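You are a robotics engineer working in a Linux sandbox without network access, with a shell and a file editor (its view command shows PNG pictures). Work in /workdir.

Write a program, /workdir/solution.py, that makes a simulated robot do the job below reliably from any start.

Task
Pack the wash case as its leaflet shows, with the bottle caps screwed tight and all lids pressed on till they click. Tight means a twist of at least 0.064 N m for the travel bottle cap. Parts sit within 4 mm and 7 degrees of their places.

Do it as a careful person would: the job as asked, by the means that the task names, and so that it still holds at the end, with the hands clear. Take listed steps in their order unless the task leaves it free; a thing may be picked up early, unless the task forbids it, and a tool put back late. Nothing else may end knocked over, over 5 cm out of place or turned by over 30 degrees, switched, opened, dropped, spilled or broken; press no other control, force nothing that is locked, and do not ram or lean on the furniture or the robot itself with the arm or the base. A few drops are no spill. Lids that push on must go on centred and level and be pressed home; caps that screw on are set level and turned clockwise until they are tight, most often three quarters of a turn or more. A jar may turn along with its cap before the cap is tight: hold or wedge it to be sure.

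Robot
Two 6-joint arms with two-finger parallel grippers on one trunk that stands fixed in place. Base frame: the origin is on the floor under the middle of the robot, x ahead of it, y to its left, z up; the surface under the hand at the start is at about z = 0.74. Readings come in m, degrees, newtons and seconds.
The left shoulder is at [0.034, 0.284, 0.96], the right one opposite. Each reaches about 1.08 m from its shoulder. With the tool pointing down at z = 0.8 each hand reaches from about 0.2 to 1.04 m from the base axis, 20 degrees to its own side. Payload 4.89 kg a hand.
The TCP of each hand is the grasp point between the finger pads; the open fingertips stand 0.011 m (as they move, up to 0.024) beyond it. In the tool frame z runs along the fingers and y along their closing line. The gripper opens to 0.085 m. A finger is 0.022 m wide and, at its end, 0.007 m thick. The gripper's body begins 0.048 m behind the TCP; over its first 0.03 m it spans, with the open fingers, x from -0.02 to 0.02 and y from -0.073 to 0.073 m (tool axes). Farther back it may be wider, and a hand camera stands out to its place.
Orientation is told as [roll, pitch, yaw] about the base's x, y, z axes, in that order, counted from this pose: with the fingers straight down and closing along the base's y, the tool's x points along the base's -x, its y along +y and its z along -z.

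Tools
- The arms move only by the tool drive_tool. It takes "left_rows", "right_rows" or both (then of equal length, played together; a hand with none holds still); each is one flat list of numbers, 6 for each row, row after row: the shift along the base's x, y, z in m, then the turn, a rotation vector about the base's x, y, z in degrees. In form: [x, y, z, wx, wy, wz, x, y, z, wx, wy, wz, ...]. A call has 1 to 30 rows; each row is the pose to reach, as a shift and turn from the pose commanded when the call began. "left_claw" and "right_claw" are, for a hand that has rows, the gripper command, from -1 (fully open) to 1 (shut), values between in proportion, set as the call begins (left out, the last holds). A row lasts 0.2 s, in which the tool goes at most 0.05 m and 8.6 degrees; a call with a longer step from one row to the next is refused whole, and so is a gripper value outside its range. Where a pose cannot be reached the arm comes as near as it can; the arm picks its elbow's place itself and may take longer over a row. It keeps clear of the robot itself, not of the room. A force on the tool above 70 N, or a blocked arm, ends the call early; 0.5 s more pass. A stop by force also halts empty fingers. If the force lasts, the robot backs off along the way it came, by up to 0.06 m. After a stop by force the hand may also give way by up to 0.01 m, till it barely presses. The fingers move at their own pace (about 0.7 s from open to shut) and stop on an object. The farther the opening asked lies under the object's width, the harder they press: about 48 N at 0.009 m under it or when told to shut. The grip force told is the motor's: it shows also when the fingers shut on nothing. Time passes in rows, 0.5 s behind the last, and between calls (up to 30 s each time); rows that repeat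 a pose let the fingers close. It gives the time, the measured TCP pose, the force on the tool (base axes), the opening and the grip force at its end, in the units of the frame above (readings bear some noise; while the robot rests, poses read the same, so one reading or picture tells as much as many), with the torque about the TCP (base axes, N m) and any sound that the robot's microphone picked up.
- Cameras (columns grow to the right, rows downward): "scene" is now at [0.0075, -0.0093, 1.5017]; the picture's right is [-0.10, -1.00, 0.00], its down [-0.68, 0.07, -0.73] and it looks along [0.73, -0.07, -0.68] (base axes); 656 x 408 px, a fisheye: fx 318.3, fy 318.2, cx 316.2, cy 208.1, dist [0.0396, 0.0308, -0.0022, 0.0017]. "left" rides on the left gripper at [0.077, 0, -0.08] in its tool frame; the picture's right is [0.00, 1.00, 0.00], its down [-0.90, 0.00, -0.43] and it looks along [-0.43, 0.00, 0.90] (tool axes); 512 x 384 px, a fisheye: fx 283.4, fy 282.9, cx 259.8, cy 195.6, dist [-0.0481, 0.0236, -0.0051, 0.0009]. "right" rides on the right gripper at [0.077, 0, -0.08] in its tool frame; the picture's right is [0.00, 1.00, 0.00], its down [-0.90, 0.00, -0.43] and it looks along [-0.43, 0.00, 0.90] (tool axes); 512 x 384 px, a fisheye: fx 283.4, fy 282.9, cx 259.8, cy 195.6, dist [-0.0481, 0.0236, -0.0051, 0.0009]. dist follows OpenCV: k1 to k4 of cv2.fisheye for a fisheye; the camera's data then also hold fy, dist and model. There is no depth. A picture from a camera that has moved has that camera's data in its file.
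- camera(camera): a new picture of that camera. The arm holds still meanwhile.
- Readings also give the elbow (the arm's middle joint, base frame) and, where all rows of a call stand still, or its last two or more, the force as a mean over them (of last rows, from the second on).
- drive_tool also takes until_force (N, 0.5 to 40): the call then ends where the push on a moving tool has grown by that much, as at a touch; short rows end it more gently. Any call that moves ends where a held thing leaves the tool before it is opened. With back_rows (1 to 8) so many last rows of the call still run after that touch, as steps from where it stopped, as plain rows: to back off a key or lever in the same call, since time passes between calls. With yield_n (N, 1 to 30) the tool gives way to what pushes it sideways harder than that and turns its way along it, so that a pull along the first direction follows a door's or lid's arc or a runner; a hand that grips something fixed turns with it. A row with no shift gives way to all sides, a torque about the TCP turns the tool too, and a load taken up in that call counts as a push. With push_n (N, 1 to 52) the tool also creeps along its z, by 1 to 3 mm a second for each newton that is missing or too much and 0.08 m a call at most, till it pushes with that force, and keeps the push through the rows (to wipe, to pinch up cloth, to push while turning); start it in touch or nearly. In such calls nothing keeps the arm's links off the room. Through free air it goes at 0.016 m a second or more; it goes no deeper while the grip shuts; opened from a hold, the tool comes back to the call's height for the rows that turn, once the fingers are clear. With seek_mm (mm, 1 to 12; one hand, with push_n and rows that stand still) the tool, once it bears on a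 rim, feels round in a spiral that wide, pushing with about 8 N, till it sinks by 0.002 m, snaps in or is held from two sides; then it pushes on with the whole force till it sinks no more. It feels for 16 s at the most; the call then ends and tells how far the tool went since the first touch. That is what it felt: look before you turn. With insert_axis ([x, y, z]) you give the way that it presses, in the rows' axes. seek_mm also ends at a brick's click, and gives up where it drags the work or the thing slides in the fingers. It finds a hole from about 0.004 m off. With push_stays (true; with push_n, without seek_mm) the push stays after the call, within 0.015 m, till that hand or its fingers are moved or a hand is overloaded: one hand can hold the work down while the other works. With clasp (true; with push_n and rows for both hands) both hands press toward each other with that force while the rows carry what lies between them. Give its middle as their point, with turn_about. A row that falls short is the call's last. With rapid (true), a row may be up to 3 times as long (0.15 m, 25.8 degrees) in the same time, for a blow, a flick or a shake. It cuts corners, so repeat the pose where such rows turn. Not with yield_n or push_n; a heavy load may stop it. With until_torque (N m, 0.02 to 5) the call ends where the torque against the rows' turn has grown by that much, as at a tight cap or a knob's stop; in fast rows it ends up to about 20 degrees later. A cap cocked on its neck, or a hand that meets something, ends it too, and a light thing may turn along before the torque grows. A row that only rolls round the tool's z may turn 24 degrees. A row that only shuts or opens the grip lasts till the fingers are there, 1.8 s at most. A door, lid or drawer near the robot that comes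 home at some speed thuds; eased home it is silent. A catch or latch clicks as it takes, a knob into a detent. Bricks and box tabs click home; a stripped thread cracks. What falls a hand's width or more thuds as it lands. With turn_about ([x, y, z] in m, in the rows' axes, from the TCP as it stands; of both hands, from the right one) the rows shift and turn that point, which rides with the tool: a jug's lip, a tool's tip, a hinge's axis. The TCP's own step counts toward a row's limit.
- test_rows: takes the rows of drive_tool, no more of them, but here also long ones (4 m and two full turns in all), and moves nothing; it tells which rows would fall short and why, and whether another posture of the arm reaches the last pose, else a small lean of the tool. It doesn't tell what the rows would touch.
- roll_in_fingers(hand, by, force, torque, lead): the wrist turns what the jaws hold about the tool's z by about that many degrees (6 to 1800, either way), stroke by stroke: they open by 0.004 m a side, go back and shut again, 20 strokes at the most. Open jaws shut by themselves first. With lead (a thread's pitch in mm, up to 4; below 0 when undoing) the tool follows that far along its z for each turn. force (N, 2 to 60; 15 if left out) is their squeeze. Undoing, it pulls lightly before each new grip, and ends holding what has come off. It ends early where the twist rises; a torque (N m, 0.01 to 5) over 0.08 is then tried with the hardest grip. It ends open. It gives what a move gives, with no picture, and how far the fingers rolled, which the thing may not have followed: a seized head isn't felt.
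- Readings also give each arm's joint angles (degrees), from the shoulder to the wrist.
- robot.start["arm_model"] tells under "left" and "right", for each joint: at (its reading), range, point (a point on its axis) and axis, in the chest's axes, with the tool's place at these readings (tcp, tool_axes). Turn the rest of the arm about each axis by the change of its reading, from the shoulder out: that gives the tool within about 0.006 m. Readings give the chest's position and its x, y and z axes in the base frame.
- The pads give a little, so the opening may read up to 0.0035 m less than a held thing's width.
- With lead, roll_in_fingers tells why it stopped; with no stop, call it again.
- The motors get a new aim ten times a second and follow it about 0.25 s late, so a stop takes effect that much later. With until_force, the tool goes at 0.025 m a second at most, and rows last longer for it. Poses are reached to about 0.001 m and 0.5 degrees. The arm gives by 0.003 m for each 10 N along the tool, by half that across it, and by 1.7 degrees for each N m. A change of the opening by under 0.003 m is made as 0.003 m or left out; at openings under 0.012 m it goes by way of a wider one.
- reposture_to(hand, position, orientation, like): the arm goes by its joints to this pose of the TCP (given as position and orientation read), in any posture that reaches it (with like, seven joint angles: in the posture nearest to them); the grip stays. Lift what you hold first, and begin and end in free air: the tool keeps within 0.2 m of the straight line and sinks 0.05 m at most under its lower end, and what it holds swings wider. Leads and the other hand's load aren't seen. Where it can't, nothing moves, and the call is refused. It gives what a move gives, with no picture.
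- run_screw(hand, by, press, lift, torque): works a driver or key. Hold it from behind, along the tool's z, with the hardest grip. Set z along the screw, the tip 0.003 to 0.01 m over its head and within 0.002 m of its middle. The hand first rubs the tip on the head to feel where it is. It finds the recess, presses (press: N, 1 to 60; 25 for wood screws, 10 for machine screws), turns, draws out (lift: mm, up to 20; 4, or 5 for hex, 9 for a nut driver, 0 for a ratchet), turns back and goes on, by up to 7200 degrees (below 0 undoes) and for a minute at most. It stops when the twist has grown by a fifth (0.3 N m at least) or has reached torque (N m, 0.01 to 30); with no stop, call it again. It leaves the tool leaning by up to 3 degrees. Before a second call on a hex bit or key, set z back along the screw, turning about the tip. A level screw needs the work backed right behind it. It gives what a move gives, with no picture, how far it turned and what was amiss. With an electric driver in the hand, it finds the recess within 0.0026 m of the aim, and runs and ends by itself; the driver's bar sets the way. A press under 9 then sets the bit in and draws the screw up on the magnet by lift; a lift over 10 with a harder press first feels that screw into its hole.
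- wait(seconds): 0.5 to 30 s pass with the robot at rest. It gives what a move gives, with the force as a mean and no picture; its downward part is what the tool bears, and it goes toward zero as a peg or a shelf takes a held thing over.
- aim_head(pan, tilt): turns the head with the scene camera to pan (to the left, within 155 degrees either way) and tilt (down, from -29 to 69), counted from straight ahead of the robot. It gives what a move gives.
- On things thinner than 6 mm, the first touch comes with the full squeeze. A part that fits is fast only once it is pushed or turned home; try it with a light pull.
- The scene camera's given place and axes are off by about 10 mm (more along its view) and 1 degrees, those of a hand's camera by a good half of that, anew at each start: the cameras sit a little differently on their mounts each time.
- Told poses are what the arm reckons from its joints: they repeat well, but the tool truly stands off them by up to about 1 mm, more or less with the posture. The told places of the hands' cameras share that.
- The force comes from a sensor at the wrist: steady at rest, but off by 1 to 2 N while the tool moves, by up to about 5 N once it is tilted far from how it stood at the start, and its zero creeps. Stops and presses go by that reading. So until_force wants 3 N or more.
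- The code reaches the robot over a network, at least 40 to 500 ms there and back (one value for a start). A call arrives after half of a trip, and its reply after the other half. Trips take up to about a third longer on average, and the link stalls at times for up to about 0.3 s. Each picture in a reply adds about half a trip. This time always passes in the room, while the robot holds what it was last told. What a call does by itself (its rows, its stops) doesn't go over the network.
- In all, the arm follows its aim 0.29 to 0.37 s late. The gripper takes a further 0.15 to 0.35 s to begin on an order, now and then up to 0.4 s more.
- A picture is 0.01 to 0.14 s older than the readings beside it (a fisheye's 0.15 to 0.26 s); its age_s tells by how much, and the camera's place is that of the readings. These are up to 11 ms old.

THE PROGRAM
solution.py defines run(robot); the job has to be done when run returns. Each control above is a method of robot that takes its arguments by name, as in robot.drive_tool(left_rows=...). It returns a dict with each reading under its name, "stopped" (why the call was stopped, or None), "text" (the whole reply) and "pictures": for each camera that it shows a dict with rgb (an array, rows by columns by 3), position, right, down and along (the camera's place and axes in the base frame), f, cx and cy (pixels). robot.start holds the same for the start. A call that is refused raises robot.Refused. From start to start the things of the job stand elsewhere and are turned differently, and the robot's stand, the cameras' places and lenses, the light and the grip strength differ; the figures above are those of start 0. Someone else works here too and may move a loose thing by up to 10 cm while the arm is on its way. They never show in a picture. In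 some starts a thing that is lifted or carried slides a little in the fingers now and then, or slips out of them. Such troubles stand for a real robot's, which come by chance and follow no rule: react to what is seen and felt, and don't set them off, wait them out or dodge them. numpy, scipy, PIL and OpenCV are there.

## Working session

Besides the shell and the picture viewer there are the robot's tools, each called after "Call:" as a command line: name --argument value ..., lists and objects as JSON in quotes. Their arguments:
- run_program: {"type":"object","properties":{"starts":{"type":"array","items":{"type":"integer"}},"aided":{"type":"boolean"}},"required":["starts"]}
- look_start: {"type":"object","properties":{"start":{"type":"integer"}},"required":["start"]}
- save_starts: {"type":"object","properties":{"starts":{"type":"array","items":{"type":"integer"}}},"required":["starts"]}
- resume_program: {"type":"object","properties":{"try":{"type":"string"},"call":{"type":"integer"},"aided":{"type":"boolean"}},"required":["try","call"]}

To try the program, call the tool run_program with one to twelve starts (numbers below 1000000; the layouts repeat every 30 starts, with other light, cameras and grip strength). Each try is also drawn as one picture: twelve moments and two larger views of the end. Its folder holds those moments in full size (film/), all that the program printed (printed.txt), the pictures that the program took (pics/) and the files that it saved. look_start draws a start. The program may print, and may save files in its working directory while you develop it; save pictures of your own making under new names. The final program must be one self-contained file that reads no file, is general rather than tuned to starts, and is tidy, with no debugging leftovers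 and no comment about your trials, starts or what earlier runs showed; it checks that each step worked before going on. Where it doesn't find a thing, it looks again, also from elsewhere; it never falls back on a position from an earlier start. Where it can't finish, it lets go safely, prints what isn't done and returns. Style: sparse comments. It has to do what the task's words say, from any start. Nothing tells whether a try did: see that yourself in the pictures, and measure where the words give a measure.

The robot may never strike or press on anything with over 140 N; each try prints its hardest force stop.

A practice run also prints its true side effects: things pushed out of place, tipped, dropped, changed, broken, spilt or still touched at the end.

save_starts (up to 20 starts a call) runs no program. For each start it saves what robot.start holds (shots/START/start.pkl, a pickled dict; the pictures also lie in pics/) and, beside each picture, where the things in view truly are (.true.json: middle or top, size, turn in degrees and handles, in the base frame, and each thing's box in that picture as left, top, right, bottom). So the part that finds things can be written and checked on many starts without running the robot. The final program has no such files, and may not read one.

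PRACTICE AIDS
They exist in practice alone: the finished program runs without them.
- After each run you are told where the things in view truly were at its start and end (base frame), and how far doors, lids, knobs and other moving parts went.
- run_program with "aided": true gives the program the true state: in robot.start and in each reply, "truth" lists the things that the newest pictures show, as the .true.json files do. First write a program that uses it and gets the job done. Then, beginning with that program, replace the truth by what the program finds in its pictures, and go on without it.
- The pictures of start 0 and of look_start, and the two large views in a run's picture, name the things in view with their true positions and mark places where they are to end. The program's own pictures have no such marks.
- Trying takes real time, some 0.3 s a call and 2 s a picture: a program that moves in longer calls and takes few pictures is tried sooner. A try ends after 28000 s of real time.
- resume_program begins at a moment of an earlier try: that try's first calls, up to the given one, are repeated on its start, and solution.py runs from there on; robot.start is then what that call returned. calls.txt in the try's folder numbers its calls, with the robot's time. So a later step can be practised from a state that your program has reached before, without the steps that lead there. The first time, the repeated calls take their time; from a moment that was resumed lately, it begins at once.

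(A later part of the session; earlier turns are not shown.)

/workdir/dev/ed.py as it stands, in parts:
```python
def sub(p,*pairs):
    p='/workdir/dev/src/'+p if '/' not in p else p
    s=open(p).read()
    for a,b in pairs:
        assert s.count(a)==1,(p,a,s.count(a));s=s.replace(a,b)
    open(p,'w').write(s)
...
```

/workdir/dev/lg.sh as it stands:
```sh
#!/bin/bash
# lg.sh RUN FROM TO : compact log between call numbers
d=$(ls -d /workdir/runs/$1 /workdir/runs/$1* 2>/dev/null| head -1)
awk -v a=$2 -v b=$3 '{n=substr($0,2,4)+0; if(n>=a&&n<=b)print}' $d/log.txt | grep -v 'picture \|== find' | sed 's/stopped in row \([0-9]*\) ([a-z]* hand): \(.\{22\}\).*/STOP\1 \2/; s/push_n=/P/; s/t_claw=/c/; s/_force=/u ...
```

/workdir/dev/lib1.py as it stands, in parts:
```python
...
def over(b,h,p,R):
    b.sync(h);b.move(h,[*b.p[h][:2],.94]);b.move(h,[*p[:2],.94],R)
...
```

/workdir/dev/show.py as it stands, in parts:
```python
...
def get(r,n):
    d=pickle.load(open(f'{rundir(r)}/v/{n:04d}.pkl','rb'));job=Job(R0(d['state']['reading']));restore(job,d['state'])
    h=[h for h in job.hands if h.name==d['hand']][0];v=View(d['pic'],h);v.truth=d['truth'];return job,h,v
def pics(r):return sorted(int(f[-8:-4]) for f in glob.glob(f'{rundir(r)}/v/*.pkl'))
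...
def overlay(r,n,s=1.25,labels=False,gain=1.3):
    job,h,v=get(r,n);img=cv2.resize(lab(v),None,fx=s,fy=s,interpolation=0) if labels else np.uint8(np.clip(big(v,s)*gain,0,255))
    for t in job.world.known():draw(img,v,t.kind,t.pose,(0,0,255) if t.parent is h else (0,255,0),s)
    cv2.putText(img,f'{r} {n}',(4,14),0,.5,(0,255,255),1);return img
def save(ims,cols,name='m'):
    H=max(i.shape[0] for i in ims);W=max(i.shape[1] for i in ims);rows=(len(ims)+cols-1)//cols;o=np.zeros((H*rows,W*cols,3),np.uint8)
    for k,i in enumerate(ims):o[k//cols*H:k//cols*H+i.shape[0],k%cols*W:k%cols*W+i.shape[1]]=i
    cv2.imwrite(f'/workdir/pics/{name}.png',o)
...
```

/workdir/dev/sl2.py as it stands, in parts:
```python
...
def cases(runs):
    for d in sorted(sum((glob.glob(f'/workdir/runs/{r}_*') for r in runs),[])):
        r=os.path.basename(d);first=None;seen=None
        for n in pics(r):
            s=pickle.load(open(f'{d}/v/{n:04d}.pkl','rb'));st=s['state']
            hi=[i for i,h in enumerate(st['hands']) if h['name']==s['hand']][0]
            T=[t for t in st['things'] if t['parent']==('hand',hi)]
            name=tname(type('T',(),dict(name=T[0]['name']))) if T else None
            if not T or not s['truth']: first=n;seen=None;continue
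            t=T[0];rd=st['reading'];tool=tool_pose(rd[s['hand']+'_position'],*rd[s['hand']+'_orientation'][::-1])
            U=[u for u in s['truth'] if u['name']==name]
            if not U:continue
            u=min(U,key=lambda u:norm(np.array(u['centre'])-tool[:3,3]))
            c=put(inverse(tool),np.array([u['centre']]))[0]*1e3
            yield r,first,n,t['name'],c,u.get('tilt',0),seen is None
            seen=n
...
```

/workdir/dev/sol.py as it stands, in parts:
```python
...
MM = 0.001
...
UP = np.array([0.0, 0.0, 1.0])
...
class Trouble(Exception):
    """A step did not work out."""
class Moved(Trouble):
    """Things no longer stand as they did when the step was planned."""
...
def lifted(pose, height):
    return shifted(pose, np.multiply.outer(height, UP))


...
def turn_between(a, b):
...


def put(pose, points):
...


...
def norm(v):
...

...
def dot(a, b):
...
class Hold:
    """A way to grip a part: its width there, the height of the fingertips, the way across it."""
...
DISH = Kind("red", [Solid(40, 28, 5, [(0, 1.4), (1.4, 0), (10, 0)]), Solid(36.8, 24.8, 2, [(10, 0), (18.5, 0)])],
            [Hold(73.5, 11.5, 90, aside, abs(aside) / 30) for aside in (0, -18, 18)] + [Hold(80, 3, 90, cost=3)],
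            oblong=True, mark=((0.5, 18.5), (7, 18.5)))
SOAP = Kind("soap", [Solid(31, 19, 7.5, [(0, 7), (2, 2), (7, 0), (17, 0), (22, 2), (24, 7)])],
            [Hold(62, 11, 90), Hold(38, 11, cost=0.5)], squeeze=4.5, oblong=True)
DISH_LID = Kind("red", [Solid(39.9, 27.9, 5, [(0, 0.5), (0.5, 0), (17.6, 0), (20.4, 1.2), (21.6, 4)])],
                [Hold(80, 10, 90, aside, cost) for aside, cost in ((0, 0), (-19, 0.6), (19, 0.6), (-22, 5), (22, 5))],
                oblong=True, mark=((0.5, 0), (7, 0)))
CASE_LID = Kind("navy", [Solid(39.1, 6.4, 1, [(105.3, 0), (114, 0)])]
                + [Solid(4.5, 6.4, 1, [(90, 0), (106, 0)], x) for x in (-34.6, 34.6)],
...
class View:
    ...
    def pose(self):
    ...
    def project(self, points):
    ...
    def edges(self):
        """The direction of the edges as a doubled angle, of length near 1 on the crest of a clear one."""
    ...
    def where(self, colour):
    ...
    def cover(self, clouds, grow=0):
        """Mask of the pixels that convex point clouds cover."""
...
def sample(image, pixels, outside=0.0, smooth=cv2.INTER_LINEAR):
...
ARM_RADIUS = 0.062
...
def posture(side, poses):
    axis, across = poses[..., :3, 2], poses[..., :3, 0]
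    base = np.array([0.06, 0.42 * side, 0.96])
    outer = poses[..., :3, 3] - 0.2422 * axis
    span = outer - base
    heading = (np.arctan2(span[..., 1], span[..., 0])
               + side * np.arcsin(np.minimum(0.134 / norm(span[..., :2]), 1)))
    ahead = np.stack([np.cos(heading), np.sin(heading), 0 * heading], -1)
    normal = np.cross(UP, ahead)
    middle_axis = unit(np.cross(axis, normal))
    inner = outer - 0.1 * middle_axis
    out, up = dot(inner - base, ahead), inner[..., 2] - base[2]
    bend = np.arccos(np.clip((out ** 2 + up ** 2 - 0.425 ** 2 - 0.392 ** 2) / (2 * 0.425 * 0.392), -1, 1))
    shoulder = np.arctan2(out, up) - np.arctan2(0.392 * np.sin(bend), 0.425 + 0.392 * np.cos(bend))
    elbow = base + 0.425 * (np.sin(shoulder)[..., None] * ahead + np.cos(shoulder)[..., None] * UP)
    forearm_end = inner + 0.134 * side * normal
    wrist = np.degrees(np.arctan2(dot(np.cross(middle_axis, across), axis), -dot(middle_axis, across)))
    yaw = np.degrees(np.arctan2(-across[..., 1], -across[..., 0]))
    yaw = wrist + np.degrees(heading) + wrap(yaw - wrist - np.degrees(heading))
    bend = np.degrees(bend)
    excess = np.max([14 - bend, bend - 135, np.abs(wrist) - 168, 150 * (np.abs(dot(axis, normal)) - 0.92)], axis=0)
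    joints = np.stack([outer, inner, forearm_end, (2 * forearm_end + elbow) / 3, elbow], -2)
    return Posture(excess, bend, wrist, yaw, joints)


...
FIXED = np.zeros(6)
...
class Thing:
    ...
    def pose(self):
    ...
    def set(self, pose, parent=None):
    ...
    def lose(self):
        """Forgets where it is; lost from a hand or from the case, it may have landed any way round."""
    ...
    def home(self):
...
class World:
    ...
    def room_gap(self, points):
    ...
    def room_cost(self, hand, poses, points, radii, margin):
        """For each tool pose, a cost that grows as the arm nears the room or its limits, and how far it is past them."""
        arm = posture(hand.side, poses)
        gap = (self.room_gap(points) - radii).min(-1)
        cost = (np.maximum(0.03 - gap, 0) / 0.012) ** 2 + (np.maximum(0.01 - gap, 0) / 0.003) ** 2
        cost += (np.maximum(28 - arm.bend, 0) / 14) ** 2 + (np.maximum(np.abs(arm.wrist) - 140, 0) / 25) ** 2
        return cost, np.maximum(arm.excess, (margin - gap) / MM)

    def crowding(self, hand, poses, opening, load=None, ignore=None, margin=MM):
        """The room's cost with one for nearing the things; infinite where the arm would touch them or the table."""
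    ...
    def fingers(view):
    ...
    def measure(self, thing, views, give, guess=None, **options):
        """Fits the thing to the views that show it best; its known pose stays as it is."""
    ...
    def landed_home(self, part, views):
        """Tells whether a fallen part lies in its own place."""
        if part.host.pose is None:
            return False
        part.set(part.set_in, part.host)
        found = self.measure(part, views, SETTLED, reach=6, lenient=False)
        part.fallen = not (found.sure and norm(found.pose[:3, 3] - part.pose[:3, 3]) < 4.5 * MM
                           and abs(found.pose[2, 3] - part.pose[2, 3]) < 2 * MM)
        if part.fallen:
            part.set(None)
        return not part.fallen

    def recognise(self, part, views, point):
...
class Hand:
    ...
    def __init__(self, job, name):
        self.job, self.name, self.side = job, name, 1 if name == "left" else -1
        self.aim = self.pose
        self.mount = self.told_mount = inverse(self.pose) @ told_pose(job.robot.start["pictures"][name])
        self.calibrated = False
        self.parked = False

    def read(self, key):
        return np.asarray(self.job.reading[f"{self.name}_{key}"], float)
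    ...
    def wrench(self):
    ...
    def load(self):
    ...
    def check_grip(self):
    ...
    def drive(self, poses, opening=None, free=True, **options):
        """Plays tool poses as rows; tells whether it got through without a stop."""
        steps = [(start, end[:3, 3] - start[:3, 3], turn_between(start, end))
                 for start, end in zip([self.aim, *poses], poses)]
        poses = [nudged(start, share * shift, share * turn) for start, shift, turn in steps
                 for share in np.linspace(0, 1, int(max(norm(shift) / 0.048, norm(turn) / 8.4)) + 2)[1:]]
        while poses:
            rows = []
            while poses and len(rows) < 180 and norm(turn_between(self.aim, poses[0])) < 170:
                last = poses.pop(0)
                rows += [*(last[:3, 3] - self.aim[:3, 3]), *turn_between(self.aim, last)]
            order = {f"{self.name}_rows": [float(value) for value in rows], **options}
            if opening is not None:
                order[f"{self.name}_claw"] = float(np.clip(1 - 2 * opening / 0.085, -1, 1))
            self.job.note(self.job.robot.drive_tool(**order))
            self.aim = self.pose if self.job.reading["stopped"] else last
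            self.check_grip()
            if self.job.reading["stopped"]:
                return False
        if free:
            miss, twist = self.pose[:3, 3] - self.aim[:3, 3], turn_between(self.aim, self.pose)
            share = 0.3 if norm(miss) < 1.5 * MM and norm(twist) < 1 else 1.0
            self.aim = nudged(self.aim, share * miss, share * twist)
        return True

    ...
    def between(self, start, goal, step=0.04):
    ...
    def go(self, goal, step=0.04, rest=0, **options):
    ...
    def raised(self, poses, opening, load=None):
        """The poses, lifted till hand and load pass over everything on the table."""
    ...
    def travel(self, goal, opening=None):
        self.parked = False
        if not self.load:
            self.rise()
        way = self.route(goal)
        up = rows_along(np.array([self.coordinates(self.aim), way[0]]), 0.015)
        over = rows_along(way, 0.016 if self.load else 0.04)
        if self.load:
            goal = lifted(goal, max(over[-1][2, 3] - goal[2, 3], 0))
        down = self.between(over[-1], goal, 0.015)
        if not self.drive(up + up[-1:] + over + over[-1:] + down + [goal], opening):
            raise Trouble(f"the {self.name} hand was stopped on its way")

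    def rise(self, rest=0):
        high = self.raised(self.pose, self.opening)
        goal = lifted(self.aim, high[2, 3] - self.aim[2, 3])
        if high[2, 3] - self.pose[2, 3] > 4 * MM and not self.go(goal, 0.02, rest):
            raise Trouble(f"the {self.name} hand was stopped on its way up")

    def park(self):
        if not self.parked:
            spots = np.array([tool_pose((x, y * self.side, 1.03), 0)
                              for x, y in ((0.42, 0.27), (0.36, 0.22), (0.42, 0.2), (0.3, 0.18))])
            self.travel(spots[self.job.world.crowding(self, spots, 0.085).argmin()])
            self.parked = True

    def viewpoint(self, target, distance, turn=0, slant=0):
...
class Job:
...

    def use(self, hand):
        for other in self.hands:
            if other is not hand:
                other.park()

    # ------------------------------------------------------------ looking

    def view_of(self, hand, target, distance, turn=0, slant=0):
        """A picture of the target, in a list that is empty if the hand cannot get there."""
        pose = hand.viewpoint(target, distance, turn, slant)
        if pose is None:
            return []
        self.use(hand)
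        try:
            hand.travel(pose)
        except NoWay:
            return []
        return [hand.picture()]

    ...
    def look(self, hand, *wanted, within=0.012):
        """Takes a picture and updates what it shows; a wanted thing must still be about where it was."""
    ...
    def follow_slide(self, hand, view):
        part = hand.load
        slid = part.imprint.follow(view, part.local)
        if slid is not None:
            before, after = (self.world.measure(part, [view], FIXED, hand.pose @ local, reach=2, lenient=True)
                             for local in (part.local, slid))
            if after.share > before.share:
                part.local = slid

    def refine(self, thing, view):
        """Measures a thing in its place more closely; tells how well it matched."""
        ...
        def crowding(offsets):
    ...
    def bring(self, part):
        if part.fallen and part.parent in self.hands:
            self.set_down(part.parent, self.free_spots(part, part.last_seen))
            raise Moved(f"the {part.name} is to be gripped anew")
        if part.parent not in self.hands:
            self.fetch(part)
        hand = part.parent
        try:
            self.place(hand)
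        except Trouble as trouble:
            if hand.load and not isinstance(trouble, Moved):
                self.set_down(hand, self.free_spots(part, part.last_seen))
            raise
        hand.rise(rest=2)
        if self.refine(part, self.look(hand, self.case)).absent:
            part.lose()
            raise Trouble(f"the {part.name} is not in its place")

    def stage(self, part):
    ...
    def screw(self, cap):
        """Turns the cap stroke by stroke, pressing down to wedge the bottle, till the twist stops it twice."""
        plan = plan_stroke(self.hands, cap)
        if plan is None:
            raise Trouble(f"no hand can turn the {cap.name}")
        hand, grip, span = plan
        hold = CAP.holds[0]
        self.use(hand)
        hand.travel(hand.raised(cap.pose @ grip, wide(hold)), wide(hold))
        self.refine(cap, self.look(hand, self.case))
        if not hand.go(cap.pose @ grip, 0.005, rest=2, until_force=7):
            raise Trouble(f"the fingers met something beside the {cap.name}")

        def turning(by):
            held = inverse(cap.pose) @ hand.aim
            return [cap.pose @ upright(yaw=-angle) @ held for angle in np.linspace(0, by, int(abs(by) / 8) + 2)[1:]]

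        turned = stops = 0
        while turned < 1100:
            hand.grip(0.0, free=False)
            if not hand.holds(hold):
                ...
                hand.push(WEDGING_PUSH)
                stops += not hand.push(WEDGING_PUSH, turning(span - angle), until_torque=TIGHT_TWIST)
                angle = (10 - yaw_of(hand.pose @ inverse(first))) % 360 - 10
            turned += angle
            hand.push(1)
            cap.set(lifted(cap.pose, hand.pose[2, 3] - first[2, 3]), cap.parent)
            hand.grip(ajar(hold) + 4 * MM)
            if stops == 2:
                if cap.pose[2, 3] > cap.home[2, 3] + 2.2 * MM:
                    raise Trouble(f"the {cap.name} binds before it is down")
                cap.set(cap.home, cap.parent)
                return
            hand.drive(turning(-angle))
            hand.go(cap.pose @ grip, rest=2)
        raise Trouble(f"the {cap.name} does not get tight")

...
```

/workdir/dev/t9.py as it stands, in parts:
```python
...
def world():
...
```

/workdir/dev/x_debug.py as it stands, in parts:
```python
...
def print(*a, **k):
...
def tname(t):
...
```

```bash
cd /workdir/dev; cat sl2.py | head -40; cat > t17.py <<'EOF'
from show import *
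out=[]
for r in sys.argv[2:]:
  for d in sorted(glob.glob(f'../runs/{r}_*')):
    r=d.split('/')[-1]
    for n in pics(r):
        s=pickle.load(open(f'{d}/v/{n:04d}.pkl','rb'))
        if not any(t['parent'] and t['parent'][0]=='hand' and t['imprint'] for t in s['state']['things']):continue
        job,h,v=get(r,n);t=h.load
        if t is None:continue
        job.follow_slide(h,v);im=t.imprint
        ratio=dot(sample(v.edges(),v.project(put(v.tool@t.local,im.points))),im.edges).mean()/dot(im.edges,im.edges).mean() if len(im.points) else -1
        f=job.world.measure(t,[v],FIXED,t.pose,reach=2,lenient=True)
        own=v.cover([put(t.pose,s.points) for s in t.kind.seen])>job.world.fingers(v)
        c=put(t.pose,UP[None]*t.kind.height/2)[0];T=[u for u in v.truth or [] if u['name']==tname(t)]
        e=min([norm(np.array(u['centre'])-c) for u in T]+[9])*1e3
        out.append((tname(t),r,n,len(im.points),round(ratio,2),f.matched,f.shown,round(f.share,2),round(float(v.where(t.kind.colour)[own].mean()),2),round(e,1),round(h.opening*1e3-t.hold.width,1)))
pickle.dump(out,open(sys.argv[1],'wb'))
EOF
(python3 t17.py h1.pkl 033 031 & python3 t17.py h2.pkl 034 035; wait) 2>&1 | tail; python3 - <<'EOF'
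import pickle,numpy as np
o=pickle.load(open('/workdir/dev/h1.pkl','rb'))+pickle.load(open('/workdir/dev/h2.pkl','rb'))
print(len(o))
for x in sorted(o,key=lambda x:x[4])[:30]:print(x)
print()
for x in sorted(o,key=lambda x:-x[9])[:25]:print(x)
EOF
```

```text
# slide tracking against the truth: for each picture with a load, rerun follow_slide from the logged state
from show import *
import os,re
def cases(runs):
    for d in sorted(sum((glob.glob(f'/workdir/runs/{r}_*') for r in runs),[])):
        r=os.path.basename(d);first=None;seen=None
        for n in pics(r):
            s=pickle.load(open(f'{d}/v/{n:04d}.pkl','rb'));st=s['state']
            hi=[i for i,h in enumerate(st['hands']) if h['name']==s['hand']][0]
            T=[t for t in st['things'] if t['parent']==('hand',hi)]
            name=tname(type('T',(),dict(name=T[0]['name']))) if T else None
            if not T or not s['truth']: first=n;seen=None;continue
            t=T[0];rd=st['reading'];tool=tool_pose(rd[s['hand']+'_position'],*rd[s['hand']+'_orientation'][::-1])
            U=[u for u in s['truth'] if u['name']==name]
            if not U:continue
            u=min(U,key=lambda u:norm(np.array(u['centre'])-tool[:3,3]))
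            c=put(inverse(tool),np.array([u['centre']]))[0]*1e3
            yield r,first,n,t['name'],c,u.get('tilt',0),seen is None
            seen=n
if __name__=='__main__':
    out=[]
    for r,first,n,name,c,tilt,fresh in cases(sys.argv[1:]):
        if not fresh: continue
        job,h,v=get(r,n);t=h.load
        c0=put(t.local,UP[None]*t.kind.height/2)[0]*1e3
        if norm(c-c0)>2 or abs(tilt-lean_of(t.pose))>2.5: out.append((r,first,n));print(r,first,n,name,np.round(c-c0,1),tilt)
    pickle.dump(out,open('sl2.pkl','wb'))

Traceback (most recent call last):
  File "/workdir/dev/t17.py", line 12, in <module>
    ratio=dot(sample(v.edges(),v.project(put(v.tool@t.local,im.points))),im.edges).mean()/dot(im.edges,im.edges).mean() if len(im.points) else -1
              ~~~~~~^^^^^^^^^^^^^^^^^^^^^^^^^^^^^^^^^^^^^^^^^^^^^^^^^^^^
  File "/workdir/dev/sol.py", line 369, in sample
    return cv2.remap(image, pixels.astype(np.float32), None, smooth, borderValue=outside)
           ~~~~~~~~~^^^^^^^^^^^^^^^^^^^^^^^^^^^^^^^^^^^^^^^^^^^^^^^^^^^^^^^^^^^^^^^^^^^^^
cv2.error: OpenCV(4.12.0) /io/opencv/modules/imgproc/src/imgwarp.cpp:1821: error: (-215:Assertion failed) ((map1.type() == CV_32FC2 || map1.type() == CV_16SC2) && map2.empty()) || (map1.type() == CV_32FC1 && map2.type() == CV_32FC1) in function 'remap'
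Traceback (most recent call last):
  File "<stdin>", line 2, in <module>
FileNotFoundError: [Errno 2] No such file or directory: '/workdir/dev/h1.pkl'
```

```bash
cd /workdir/dev; sed -i 's/put(v.tool@t.local,im.points)/put((v.tool@t.local)[None],im.points)/' t17.py; (python3 t17.py h1.pkl 033 031 & python3 t17.py h2.pkl 034 035; wait) 2>&1 | tail; python3 - <<'EOF'
import pickle,numpy as np
o=pickle.load(open('/workdir/dev/h1.pkl','rb'))+pickle.load(open('/workdir/dev/h2.pkl','rb'))
print(len(o))
f=lambda x:print(*x)
for x in sorted(o,key=lambda x:x[4])[:30]:f(x)
print()
for x in sorted(o,key=lambda x:-x[9])[:25]:f(x)
EOF
```

```text
Traceback (most recent call last):
  File "/workdir/dev/t17.py", line 11, in <module>
    job.follow_slide(h,v);im=t.imprint
    ~~~~~~~~~~~~~~~~^^^^^
  File "/workdir/dev/sol.py", line 1524, in follow_slide
    slid = part.imprint.follow(view, part.local)
  File "/workdir/dev/sol.py", line 545, in follow
    for steps, size in (((self.range, 13, 8), 1.0), ((3, 3, 3), 0.3)):
                          ^^^^^^^^^^
AttributeError: 'Imprint' object has no attribute 'range'Traceback (most recent call last):
  File "<stdin>", line 2, in <module>
FileNotFoundError: [Errno 2] No such file or directory: '/workdir/dev/h1.pkl'
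```

```bash
cd /workdir/dev; sed -i 's/^out=\[\]/out=[];Imprint.range=24/' t17.py; (python3 t17.py h1.pkl 033 031) 2>&1 | tail; python3 - <<'EOF'
import pickle,numpy as np
o=pickle.load(open('/workdir/dev/h1.pkl','rb'))+pickle.load(open('/workdir/dev/h2.pkl','rb'))
print(len(o))
f=lambda x:print(*x)
for x in sorted(o,key=lambda x:x[4])[:30]:f(x)
print()
for x in sorted(o,key=lambda x:-x[9])[:25]:f(x)
EOF
```

```text
Traceback (most recent call last):
  File "<stdin>", line 2, in <module>
FileNotFoundError: [Errno 2] No such file or directory: '/workdir/dev/h2.pkl'
```

```bash
cd /workdir/dev; ls h*.pkl; (python3 t17.py h2.pkl 034 & python3 t17.py h3.pkl 035; wait) 2>&1 | tail; python3 - <<'EOF'
import pickle,numpy as np
o=sum((pickle.load(open(f'/workdir/dev/h{i}.pkl','rb')) for i in (1,2,3)),[])
print(len(o))
f=lambda x:print(*x)
for x in sorted(o,key=lambda x:x[4])[:30]:f(x)
print()
for x in sorted(o,key=lambda x:-x[9])[:25]:f(x)
EOF
```

```text
h1.pkl
550
travel bottle cap 035_start10 228 103 -0.1 38 59 0.59 0.99 1.8 -0.5
travel bottle cap 035_start16 190 263 0.06 9 61 0.14 0.21 45.4 2.0
soap dish lid 035_start16 819 408 0.14 35 53 0.6 1.0 2.5 0.0
soap dish lid 035_start16 825 408 0.17 32 51 0.57 1.0 2.4 0.0
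travel bottle cap 034_start2 260 285 0.18 34 51 0.61 0.98 1.4 -0.4
travel bottle cap 034_start2 266 285 0.18 32 51 0.57 0.98 1.2 -0.4
travel bottle cap 033_start5 154 317 0.2 52 55 0.87 0.97 1.4 0.0
wash case lid 034_start1 684 387 0.2 14 52 0.25 0.46 39.0 0.5
travel bottle cap 033_start27 225 332 0.22 27 34 0.69 0.99 0.9 0.0
travel bottle cap 033_start27 213 332 0.24 27 35 0.68 0.98 1.2 0.0
travel bottle cap 035_start18 229 484 0.24 50 53 0.86 0.95 1.1 -0.5
soap dish lid 033_start22 469 457 0.25 41 50 0.75 1.0 1.9 0.0
soap dish lid 033_start22 463 457 0.26 39 51 0.7 1.0 2.3 0.0
soap dish lid 033_start27 522 338 0.26 25 55 0.42 1.0 2.8 0.4
toothbrush tube 033_start29 248 486 0.26 17 62 0.25 0.93 8.3 0.5
wash case lid 034_start1 689 387 0.26 5 49 0.09 0.76 30.2 0.5
travel bottle cap 035_start9 134 266 0.26 52 55 0.87 0.94 0.6 -0.4
travel bottle cap 033_start27 219 332 0.27 24 35 0.6 0.98 1.7 0.0
soap dish lid 033_start27 588 338 0.27 25 73 0.32 0.96 2.7 0.4
travel bottle cap 031_start29 144 292 0.27 47 52 0.82 0.97 0.9 0.0
soap dish lid 033_start27 508 338 0.28 23 55 0.38 1.0 2.9 0.4
soap dish lid 033_start27 516 338 0.28 24 56 0.39 1.0 3.0 0.4
toothbrush tube 033_start29 252 486 0.28 22 62 0.33 0.89 7.7 0.5
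travel bottle cap 034_start9 145 277 0.28 51 55 0.85 0.89 1.0 -0.4
travel bottle cap 034_start2 185 337 0.29 47 52 0.82 0.98 1.1 0.0
travel bottle cap 034_start4 358 266 0.29 38 38 0.88 0.99 0.3 -0.4
soap dish lid 033_start27 494 338 0.3 19 58 0.3 1.0 2.5 0.4
soap dish lid 033_start27 500 338 0.3 22 56 0.36 1.0 3.2 0.4
travel bottle cap 034_start7 390 495 0.3 50 52 0.88 0.96 0.3 0.1
soap dish lid 033_start26 419 402 0.31 47 51 0.84 0.99 0.9 -0.1

travel bottle cap 035_start16 190 263 0.06 9 61 0.14 0.21 45.4 2.0
wash case lid 034_start1 684 387 0.2 14 52 0.25 0.46 39.0 0.5
wash case lid 034_start1 689 387 0.26 5 49 0.09 0.76 30.2 0.5
toothbrush tube 033_start29 246 486 0.33 26 62 0.39 0.89 8.7 0.9
toothbrush tube 033_start29 248 486 0.26 17 62 0.25 0.93 8.3 0.5
toothbrush tube 033_start29 257 486 0.36 18 62 0.27 0.91 8.0 0.5
toothbrush tube 033_start29 250 486 0.31 20 62 0.3 0.91 7.8 0.5
toothbrush tube 033_start29 252 486 0.28 22 62 0.33 0.89 7.7 0.5
day cream pot 034_start4 457 383 0.45 10 52 0.18 0.99 4.5 -1.6
wash case lid 034_start6 720 343 0.58 23 46 0.45 0.96 4.2 0.5
wash case lid 035_start16 859 342 0.36 29 46 0.57 0.84 4.0 0.5
soap dish lid 033_start27 561 338 0.42 24 51 0.43 0.99 3.4 0.4
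soap dish lid 033_start27 500 338 0.3 22 56 0.36 1.0 3.2 0.4
soap dish lid 033_start27 530 338 0.41 25 51 0.45 0.99 3.2 0.4
toothbrush tube 034_start6 347 384 0.77 37 66 0.52 0.78 3.2 0.0
night cream pot 034_start6 489 400 0.45 16 67 0.22 0.88 3.1 -0.8
wash case lid 035_start9 646 315 0.89 39 46 0.76 0.98 3.1 0.5
soap dish lid 033_start27 516 338 0.28 24 56 0.39 1.0 3.0 0.4
soap dish lid 033_start27 538 338 0.4 25 51 0.45 0.99 3.0 0.4
soap dish lid 033_start27 508 338 0.28 23 55 0.38 1.0 2.9 0.4
wash case lid 033_start29 578 363 0.7 43 50 0.78 0.97 2.9 0.5
wash case lid 035_start13 790 359 0.63 22 47 0.42 0.97 2.9 0.4
soap dish lid 033_start27 522 338 0.26 25 55 0.42 1.0 2.8 0.4
soap dish lid 033_start27 544 338 0.41 27 51 0.48 0.99 2.8 0.4
soap dish lid 033_start27 553 338 0.41 27 51 0.48 0.99 2.8 0.4
```

```bash
cd /workdir/dev; python3 - <<'EOF'
import pickle,numpy as np
o=sum((pickle.load(open(f'/workdir/dev/h{i}.pkl','rb')) for i in (1,2,3)),[])
for x in sorted(o,key=lambda x:x[8])[:16]:print(*x)
EOF
./lg.sh 035_start10 712 748 'errs' | cut -c1-170 | grep -v '^7.. [lr] n' ; ./lg.sh 035_start10 712 722 'errs' | cut -c1-170; python3 show.py 035_start10 740 742 744 746
```

```text
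travel bottle cap 035_start16 190 263 0.06 9 61 0.14 0.21 45.4 2.0
travel bottle cap 035_start12 243 440 0.55 44 47 0.85 0.26 0.9 -0.6
wash case lid 034_start1 684 387 0.2 14 52 0.25 0.46 39.0 0.5
day cream pot 035_start4 429 405 0.56 48 60 0.74 0.66 1.2 -1.2
conditioner bottle 035_start4 124 449 0.58 42 66 0.59 0.67 1.7 -0.4
travel bottle cap 035_start16 285 431 0.43 20 48 0.38 0.69 1.8 -0.4
conditioner bottle 035_start18 151 381 0.74 51 61 0.77 0.7 1.2 -0.4
shampoo bottle 031_start20 73 481 0.66 27 62 0.4 0.71 0.9 0.0
conditioner bottle 031_start26 467 444 0.55 43 56 0.7 0.71 0.6 -0.6
wash case lid 034_start0 722 348 0.62 38 44 0.78 0.71 1.8 0.2
day cream pot 031_start25 448 380 0.74 47 59 0.73 0.73 1.2 -1.7
day cream pot 034_start8 452 407 0.52 14 60 0.22 0.73 2.0 -1.1
conditioner bottle 031_start29 121 434 0.56 59 67 0.82 0.74 0.8 -0.8
day cream pot 035_start10 519 415 0.67 53 62 0.79 0.74 1.0 -1.0
conditioner bottle 035_start13 140 453 0.74 44 64 0.64 0.74 0.7 0.0
wash case lid 033_start22 508 383 0.61 42 43 0.88 0.75 1.2 0.1
717 == place right
719 DROP soap dish lid height 67
721 PRINT the soap dish lid slipped out of the fingers; trying again
731 fit soap dish lid give2 4/188=0.02 move [-1.1 -0.8 -0.1] [0. 0. 0.27]
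731 fit soap dish lid give15 38/154=0.24 move [-1.6 -4.64 0.25] [-6.98 0.83 -2.66]
731 RECOGNISE soap dish lid False [0.81 0.12 0.82] views 4 truth [0.742, 0.131, 0.775] 41
747 fit soap dish lid give2 5/184=0.03 move [-1.45 -1.31 0.22] [0. 0. 0.95]
747 RECOGNISE soap dish lid True [0.74 0.13 0.77] views 4 lean 41 err [-1.18 -1.01 -0.71 0.17] parent False truth [0.742, 0.131, 0.775] 41
747 fit wash case give6 72/80=0.85 move [-0.58 -0.57 -0.] [0. 0. -0.08]
747 == stage soap dish lid
747 PRINT the soap dish lid cannot be gripped where it is; trying again
713 r n1 d[-0.29 0.07 0.] w[-0.05 0.04 -0.21] -> p [672.4 -275.7 785.9] o [-0.2 5.9 110.7] F [-0.9 -0.5 -0.3] T [0.04, -0.14, 0.03] g85.3/0 
714 r n7 d[-0.11 0.03 -21.7] w[-0.05 0.05 0.06] uf7 -> p [671.9 -275.7 763.9] o [-0.2 5.9 110.7] F [-0.6 -0.6 -0.3] T [0.05, -0.11, 0.03] g85.3/0 
716 r n5 d[0. 0. 0.] w[0. 0. 0.] c-0.694 -> p [671.8 -275.5 764.4] o [0.1 6.4 110.8] F [0.3 0. 0.1] T [-0.04, 0.0, 0.03] g79.9/30 
717 == place right
718 r n30 d[60.41 357.51 66.93] w[-0.1 0.48 -157.75] -> p [732.7 81.7 830.7] o [0.4 6.5 -46.9] F [-1.3 -0.4 -1.6] T [0.05, -0.2, -0.03] g79.9/30 
719 r n3 d[38.94 17. 0.49] w[0.05 0.01 -23.95] -> p [771.2 98.7 831.2] o [0.4 6.4 -70.7] F [-1.2 0.1 -0.8] T [-0.04, -0.19, -0.01] g79.9/30 
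719 DROP soap dish lid height 67
720 r n5 d[35.49 2.33 0.03] w[0.03 0.08 -23.98] c-1 -> p [806.7 101.3 831.1] o [0.3 6.4 -94.7] F [-0.8 0.1 -1.] T [-0.02, -0.14, -0.01] g85.3/0 
721 r n2 d[0. 0. 0.] w[0. 0. 0.] -> p [806.6 101.3 831.2] o [0.3 6.4 -94.6] F [-0.5 -0.2 -1.2] T [0.04, -0.1, 0.0] g85.3/0 
721 PRINT the soap dish lid slipped out of the fingers; trying again
722 r n3 d[0. 0. 49.12] w[-0. -0. 0.] -> p [806.7 101.2 880.3] o [0.3 6.4 -94.7] F [-0.5 -0.2 -1.8] T [0.04, -0.11, -0.01] g85.3/0 Traceback (most recent call last):
  File "/workdir/dev/show.py", line 33, in <module>
    else:ims.append(overlay(r,int(a.rstrip('L')),1.25 if len(sys.argv)<7 else .9,a.endswith('L')))
                    ~~~~~~~^^^^^^^^^^^^^^^^^^^^^^^^^^^^^^^^^^^^^^^^^^^^^^^^^^^^^^^^^^^^^^^^^^^^^^
  File "/workdir/dev/show.py", line 22, in overlay
    job,h,v=get(r,n);img=cv2.resize(lab(v),None,fx=s,fy=s,interpolation=0) if labels else np.uint8(np.clip(big(v,s)*gain,0,255))
            ~~~^^^^^
  File "/workdir/dev/show.py", line 17, in get
    d=pickle.load(open(f'{rundir(r)}/v/{n:04d}.pkl','rb'));job=Job(R0(d['state']['reading']));restore(job,d['state'])
                  ~~~~^^^^^^^^^^^^^^^^^^^^^^^^^^^^^^^^^^^
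FileNotFoundError: [Errno 2] No such file or directory: '/workdir/runs/035_start10/v/0740.pkl'
```

View /workdir/pics/m.png

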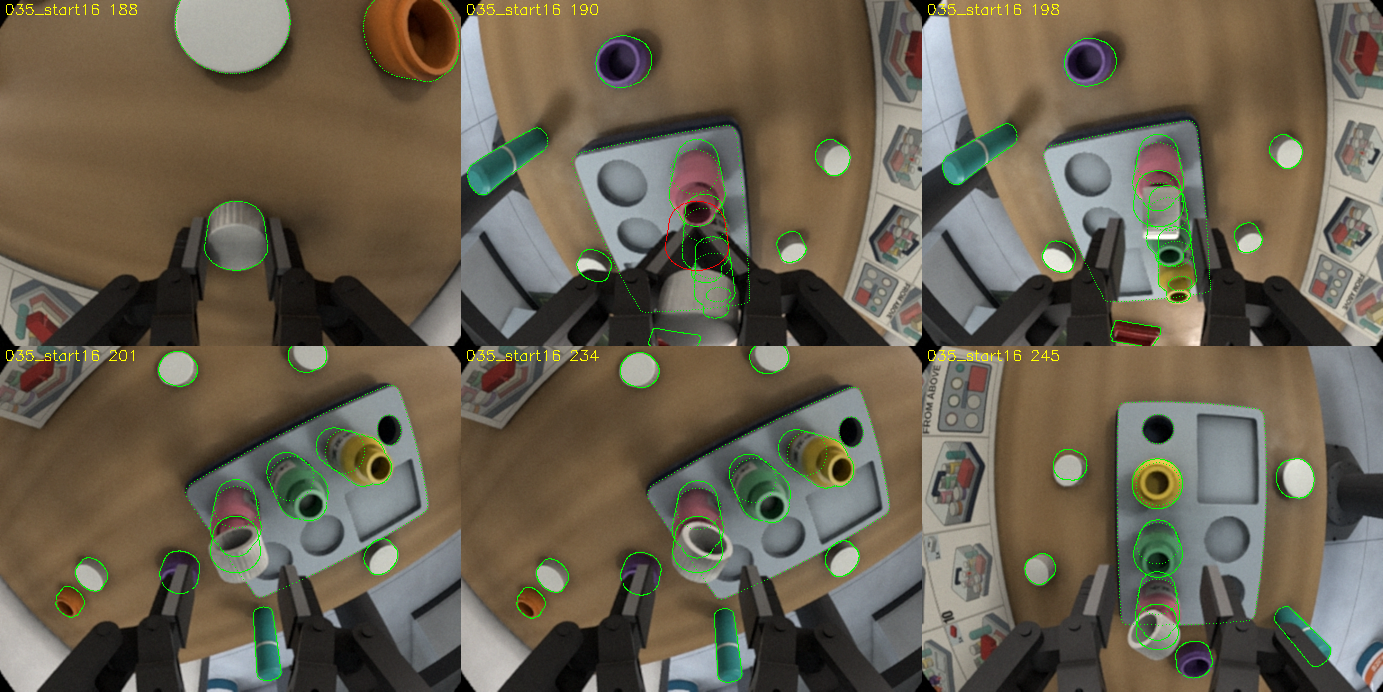

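```bash
cd /workdir/dev; ls ../runs/035_start10/v | sed -n '/074[0-9]/p;/075[0-5]/p' | tr '\n' ' '; python3 - <<'EOF'
from show import *
job,h,v=get('035_start10',749);
ims=[]
for n in (741,743,745,747):
    ims.append(overlay('035_start10',n))
save(ims,2)
EOF
```

```text
0741.pkl 0743.pkl 0745.pkl 0747.pkl 0749.pkl 0751.pkl 0753.pkl 0755.pkl 
```

View /workdir/pics/m.png

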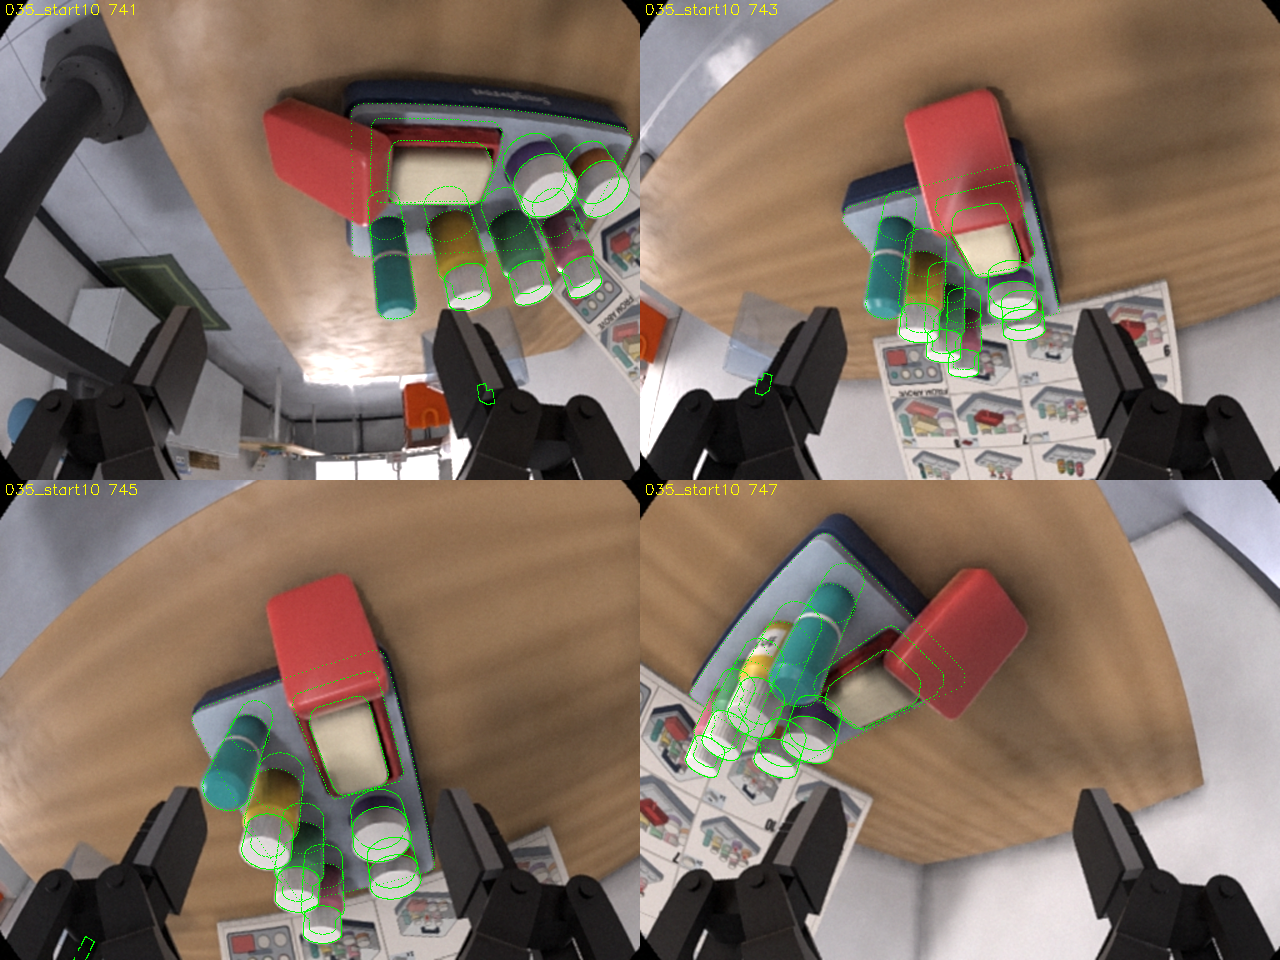

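```bash
cd /workdir/dev; rm -rf src_bak3; cp -r src src_bak3; cat ed.py; python3 - <<'EOF'
from ed import *
sub('src/20_parts.py',
('''            [Hold(73.5, 11.5, 90, aside, abs(aside) / 30) for aside in (0, -18, 18)] + [Hold(80, 3, 90, cost=3)],
''','''            [Hold(73.5, 11.5, 90, aside, abs(aside) / 30) for aside in (0, -18, 18)]
            + [Hold(80, 3, 90, cost=3), Hold(56, 3, cost=12)],
'''),
('''                [Hold(80, 10, 90, aside, cost) for aside, cost in ((0, 0), (-19, 0.6), (19, 0.6), (-22, 5), (22, 5))],
''','''                [Hold(80, 10, 90, aside, cost) for aside, cost in ((0, 0), (-19, 0.6), (19, 0.6), (-22, 5), (22, 5))]
                + [Hold(56, 10, cost=12)],
'''))
sub('src/40_arm.py',
('''    excess = np.max([14 - bend, bend - 135, np.abs(wrist) - 168, 150 * (np.abs(dot(axis, normal)) - 0.92)], axis=0)
''','''    inwards = side * dot(axis, normal)
    excess = np.max([14 - bend, bend - 135, np.abs(wrist) - 168, 150 * (inwards - 0.74), -150 * (inwards + 0.92)], 0)
'''))
sub('src/45_world.py',
('''        """For each tool pose, a cost that grows as the arm nears the room or its limits, and how far it is past them."""
        arm = posture(hand.side, poses)
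        gap = (self.room_gap(points) - radii).min(-1)
''','''        """For each pose, a cost for nearing the room, the parked arm or the limits, and how far it is past them."""
        arm = posture(hand.side, poses)
        parked_gap = norm(np.minimum(points - hand.other.parking, (np.inf, np.inf, 0))) - ARM_RADIUS
        gap = (np.minimum(self.room_gap(points), parked_gap) - radii).min(-1)
'''),
('''        part.fallen = not (found.sure and norm(found.pose[:3, 3] - part.pose[:3, 3]) < 4.5 * MM
                           and abs(found.pose[2, 3] - part.pose[2, 3]) < 2 * MM)
        if part.fallen:
            part.set(None)
        return not part.fallen
''','''        part.set(lifted(part.home, np.clip(found.pose[2, 3], part.home[2, 3], part.pose[2, 3]) - part.home[2, 3]),
                 part.host)
        off = found.pose[:3, 3] - part.pose[:3, 3]
        part.fallen = not (found.sure and norm(off) < 4.5 * MM and abs(off[2]) < 2 * MM)
        if part.fallen:
            part.set(None)
        return not part.fallen
'''))
sub('src/50_hand.py',
('''        self.calibrated = False
        self.parked = False

''','''        self.parking = np.array([0.42, 0.27 * self.side, 1.03])
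        self.calibrated = self.parked = self.wary = False

    @property
    def other(self):
        return next(hand for hand in self.job.hands if hand is not self)

'''),
('''        """Plays tool poses as rows; tells whether it got through without a stop."""
''','''        """Plays tool poses as rows; tells whether it got through, and a free move without leaning on anything."""
'''),
('''            self.aim = self.pose if self.job.reading["stopped"] else last
            self.check_grip()
            if self.job.reading["stopped"]:
                return False
        if free:
            miss, twist = self.pose[:3, 3] - self.aim[:3, 3], turn_between(self.aim, self.pose)
            share''','''            miss, twist = self.pose[:3, 3] - last[:3, 3], turn_between(last, self.pose)
            astray = norm(miss) > 0.015 or norm(twist) > 10 or norm(self.wrench[:3]) > 15
            failed = self.job.reading["stopped"] or free and astray
            self.aim = self.pose if failed else last
            self.check_grip()
            if failed:
                return False
        if free:
            share'''),
('''        if not self.drive(up + up[-1:] + over + over[-1:] + down + [goal], opening):
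            raise Trouble(f"the {self.name} hand was stopped on its way")

    def rise(self, rest=0):
        high = self.raised(self.pose, self.opening)
        goal = lifted(self.aim, high[2, 3] - self.aim[2, 3])
        if high[2, 3] - self.pose[2, 3] > 4 * MM and not self.go(goal, 0.02, rest):
            raise Trouble(f"the {self.name} hand was stopped on its way up")
''','''        self.follow(up + up[-1:] + over + over[-1:] + down + [goal], opening)

    def rise(self, rest=0):
        high = self.raised(self.pose, self.opening)
        goal = lifted(self.aim, high[2, 3] - self.aim[2, 3])
        if high[2, 3] - self.pose[2, 3] > 4 * MM:
            self.follow(self.between(self.aim, goal, 0.02) + [goal] * rest)

    def follow(self, poses, opening=None):
        """Goes through free air; if held up, comes back the same way, and feels its way from then on."""
        way = np.array([self.aim, *poses])
        if not self.drive(poses, opening, **({"until_force": 15} if self.wary else {})):
            self.wary = True
            reached = np.abs(way - self.pose).sum((1, 2)).argmin()
            self.drive(list(way[max(reached - 1, 0)::-1]), until_force=15)
            raise Trouble(f"the {self.name} hand was held up on its way")
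'''),
('''            self.travel(spots[self.job.world.crowding(self, spots, 0.085).argmin()])
            self.parked = True
''','''            spot = spots[self.job.world.crowding(self, spots, 0.085).argmin()]
            self.travel(spot)
            self.parking, self.parked = spot[:3, 3], True
'''))
sub('src/60_job.py',
('''    def use(self, hand):
        for other in self.hands:
            if other is not hand:
                other.park()

''',''),
('''        part = hand.load
        slid = part.imprint.follow(view, part.local)
        if slid is not None:
            before, after = (self.world.measure(part, [view], FIXED, hand.pose @ local, reach=2, lenient=True)
                             for local in (part.local, slid))
            if after.share > before.share:
                part.local = slid
''','''        """Keeps track of how the held part sits in the fingers."""
        def share(local):
            return self.world.measure(part, [view], FIXED, hand.pose @ local, reach=2, lenient=True).share

        part = hand.load
        slid = part.imprint.follow(view, part.local)
        if slid is not None:
            part.local = max(part.local, slid, key=share)
        shape = view.cover([put(part.pose, solid.points) for solid in part.kind.seen]) > self.world.fingers(view)
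        filled = view.where(part.kind.colour)[shape].sum() > 0.5 * shape.sum()
        if not part.fallen and not filled and share(part.local) < 0.3:
            part.fallen = True
            raise Moved(f"the {part.name} has shifted in the fingers")
'''),
('''        if self.refine(part, self.look(hand, self.case)).absent:
            part.lose()
            raise Trouble(f"the {part.name} is not in its place")
''','''        if not (self.refine(part, self.look(hand, self.case)).sure
                or any(self.refine(part, view).sure for view in self.view_of(hand, part.middle, 0.2, 40))):
            part.lose()
            raise Trouble(f"the {part.name} is not in its place")
'''),
('''        self.refine(cap, self.look(hand, self.case))
        if not hand.go(cap.pose @ grip, 0.005, rest=2, until_force=7):
            raise Trouble(f"the fingers met something beside the {cap.name}")
''','''        if not (self.refine(cap, self.look(hand, self.case)).sure
                and hand.go(cap.pose @ grip, 0.005, rest=2, until_force=7)):
            cap.lose()
            raise Trouble(f"the {cap.name} does not sit level on its neck")
'''),
('''                if cap.pose[2, 3] > cap.home[2, 3] + 2.2 * MM:
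                    raise''','''                if cap.pose[2, 3] > cap.home[2, 3] + 2.2 * MM:
                    cap.lose()
                    raise'''))
s=open('src/60_job.py').read().replace('self.use(hand)','hand.other.park()');open('src/60_job.py','w').write(s)
EOF
./build.sh; grep -n 'use(' sol.py; python3 -c "import sol"
```

```text
def sub(p,*pairs):
    p='/workdir/dev/src/'+p if '/' not in p else p
    s=open(p).read()
    for a,b in pairs:
        assert s.count(a)==1,(p,a,s.count(a));s=s.replace(a,b)
    open(p,'w').write(s)
def between(p,a,b,new):
    p='/workdir/dev/src/'+p if '/' not in p else p
    s=open(p).read();assert s.count(a)==1,(a,s.count(a));i=s.index(a);j=s.index(b,i+1) if b else len(s)
    open(p,'w').write(s[:i]+new+s[j:])
```

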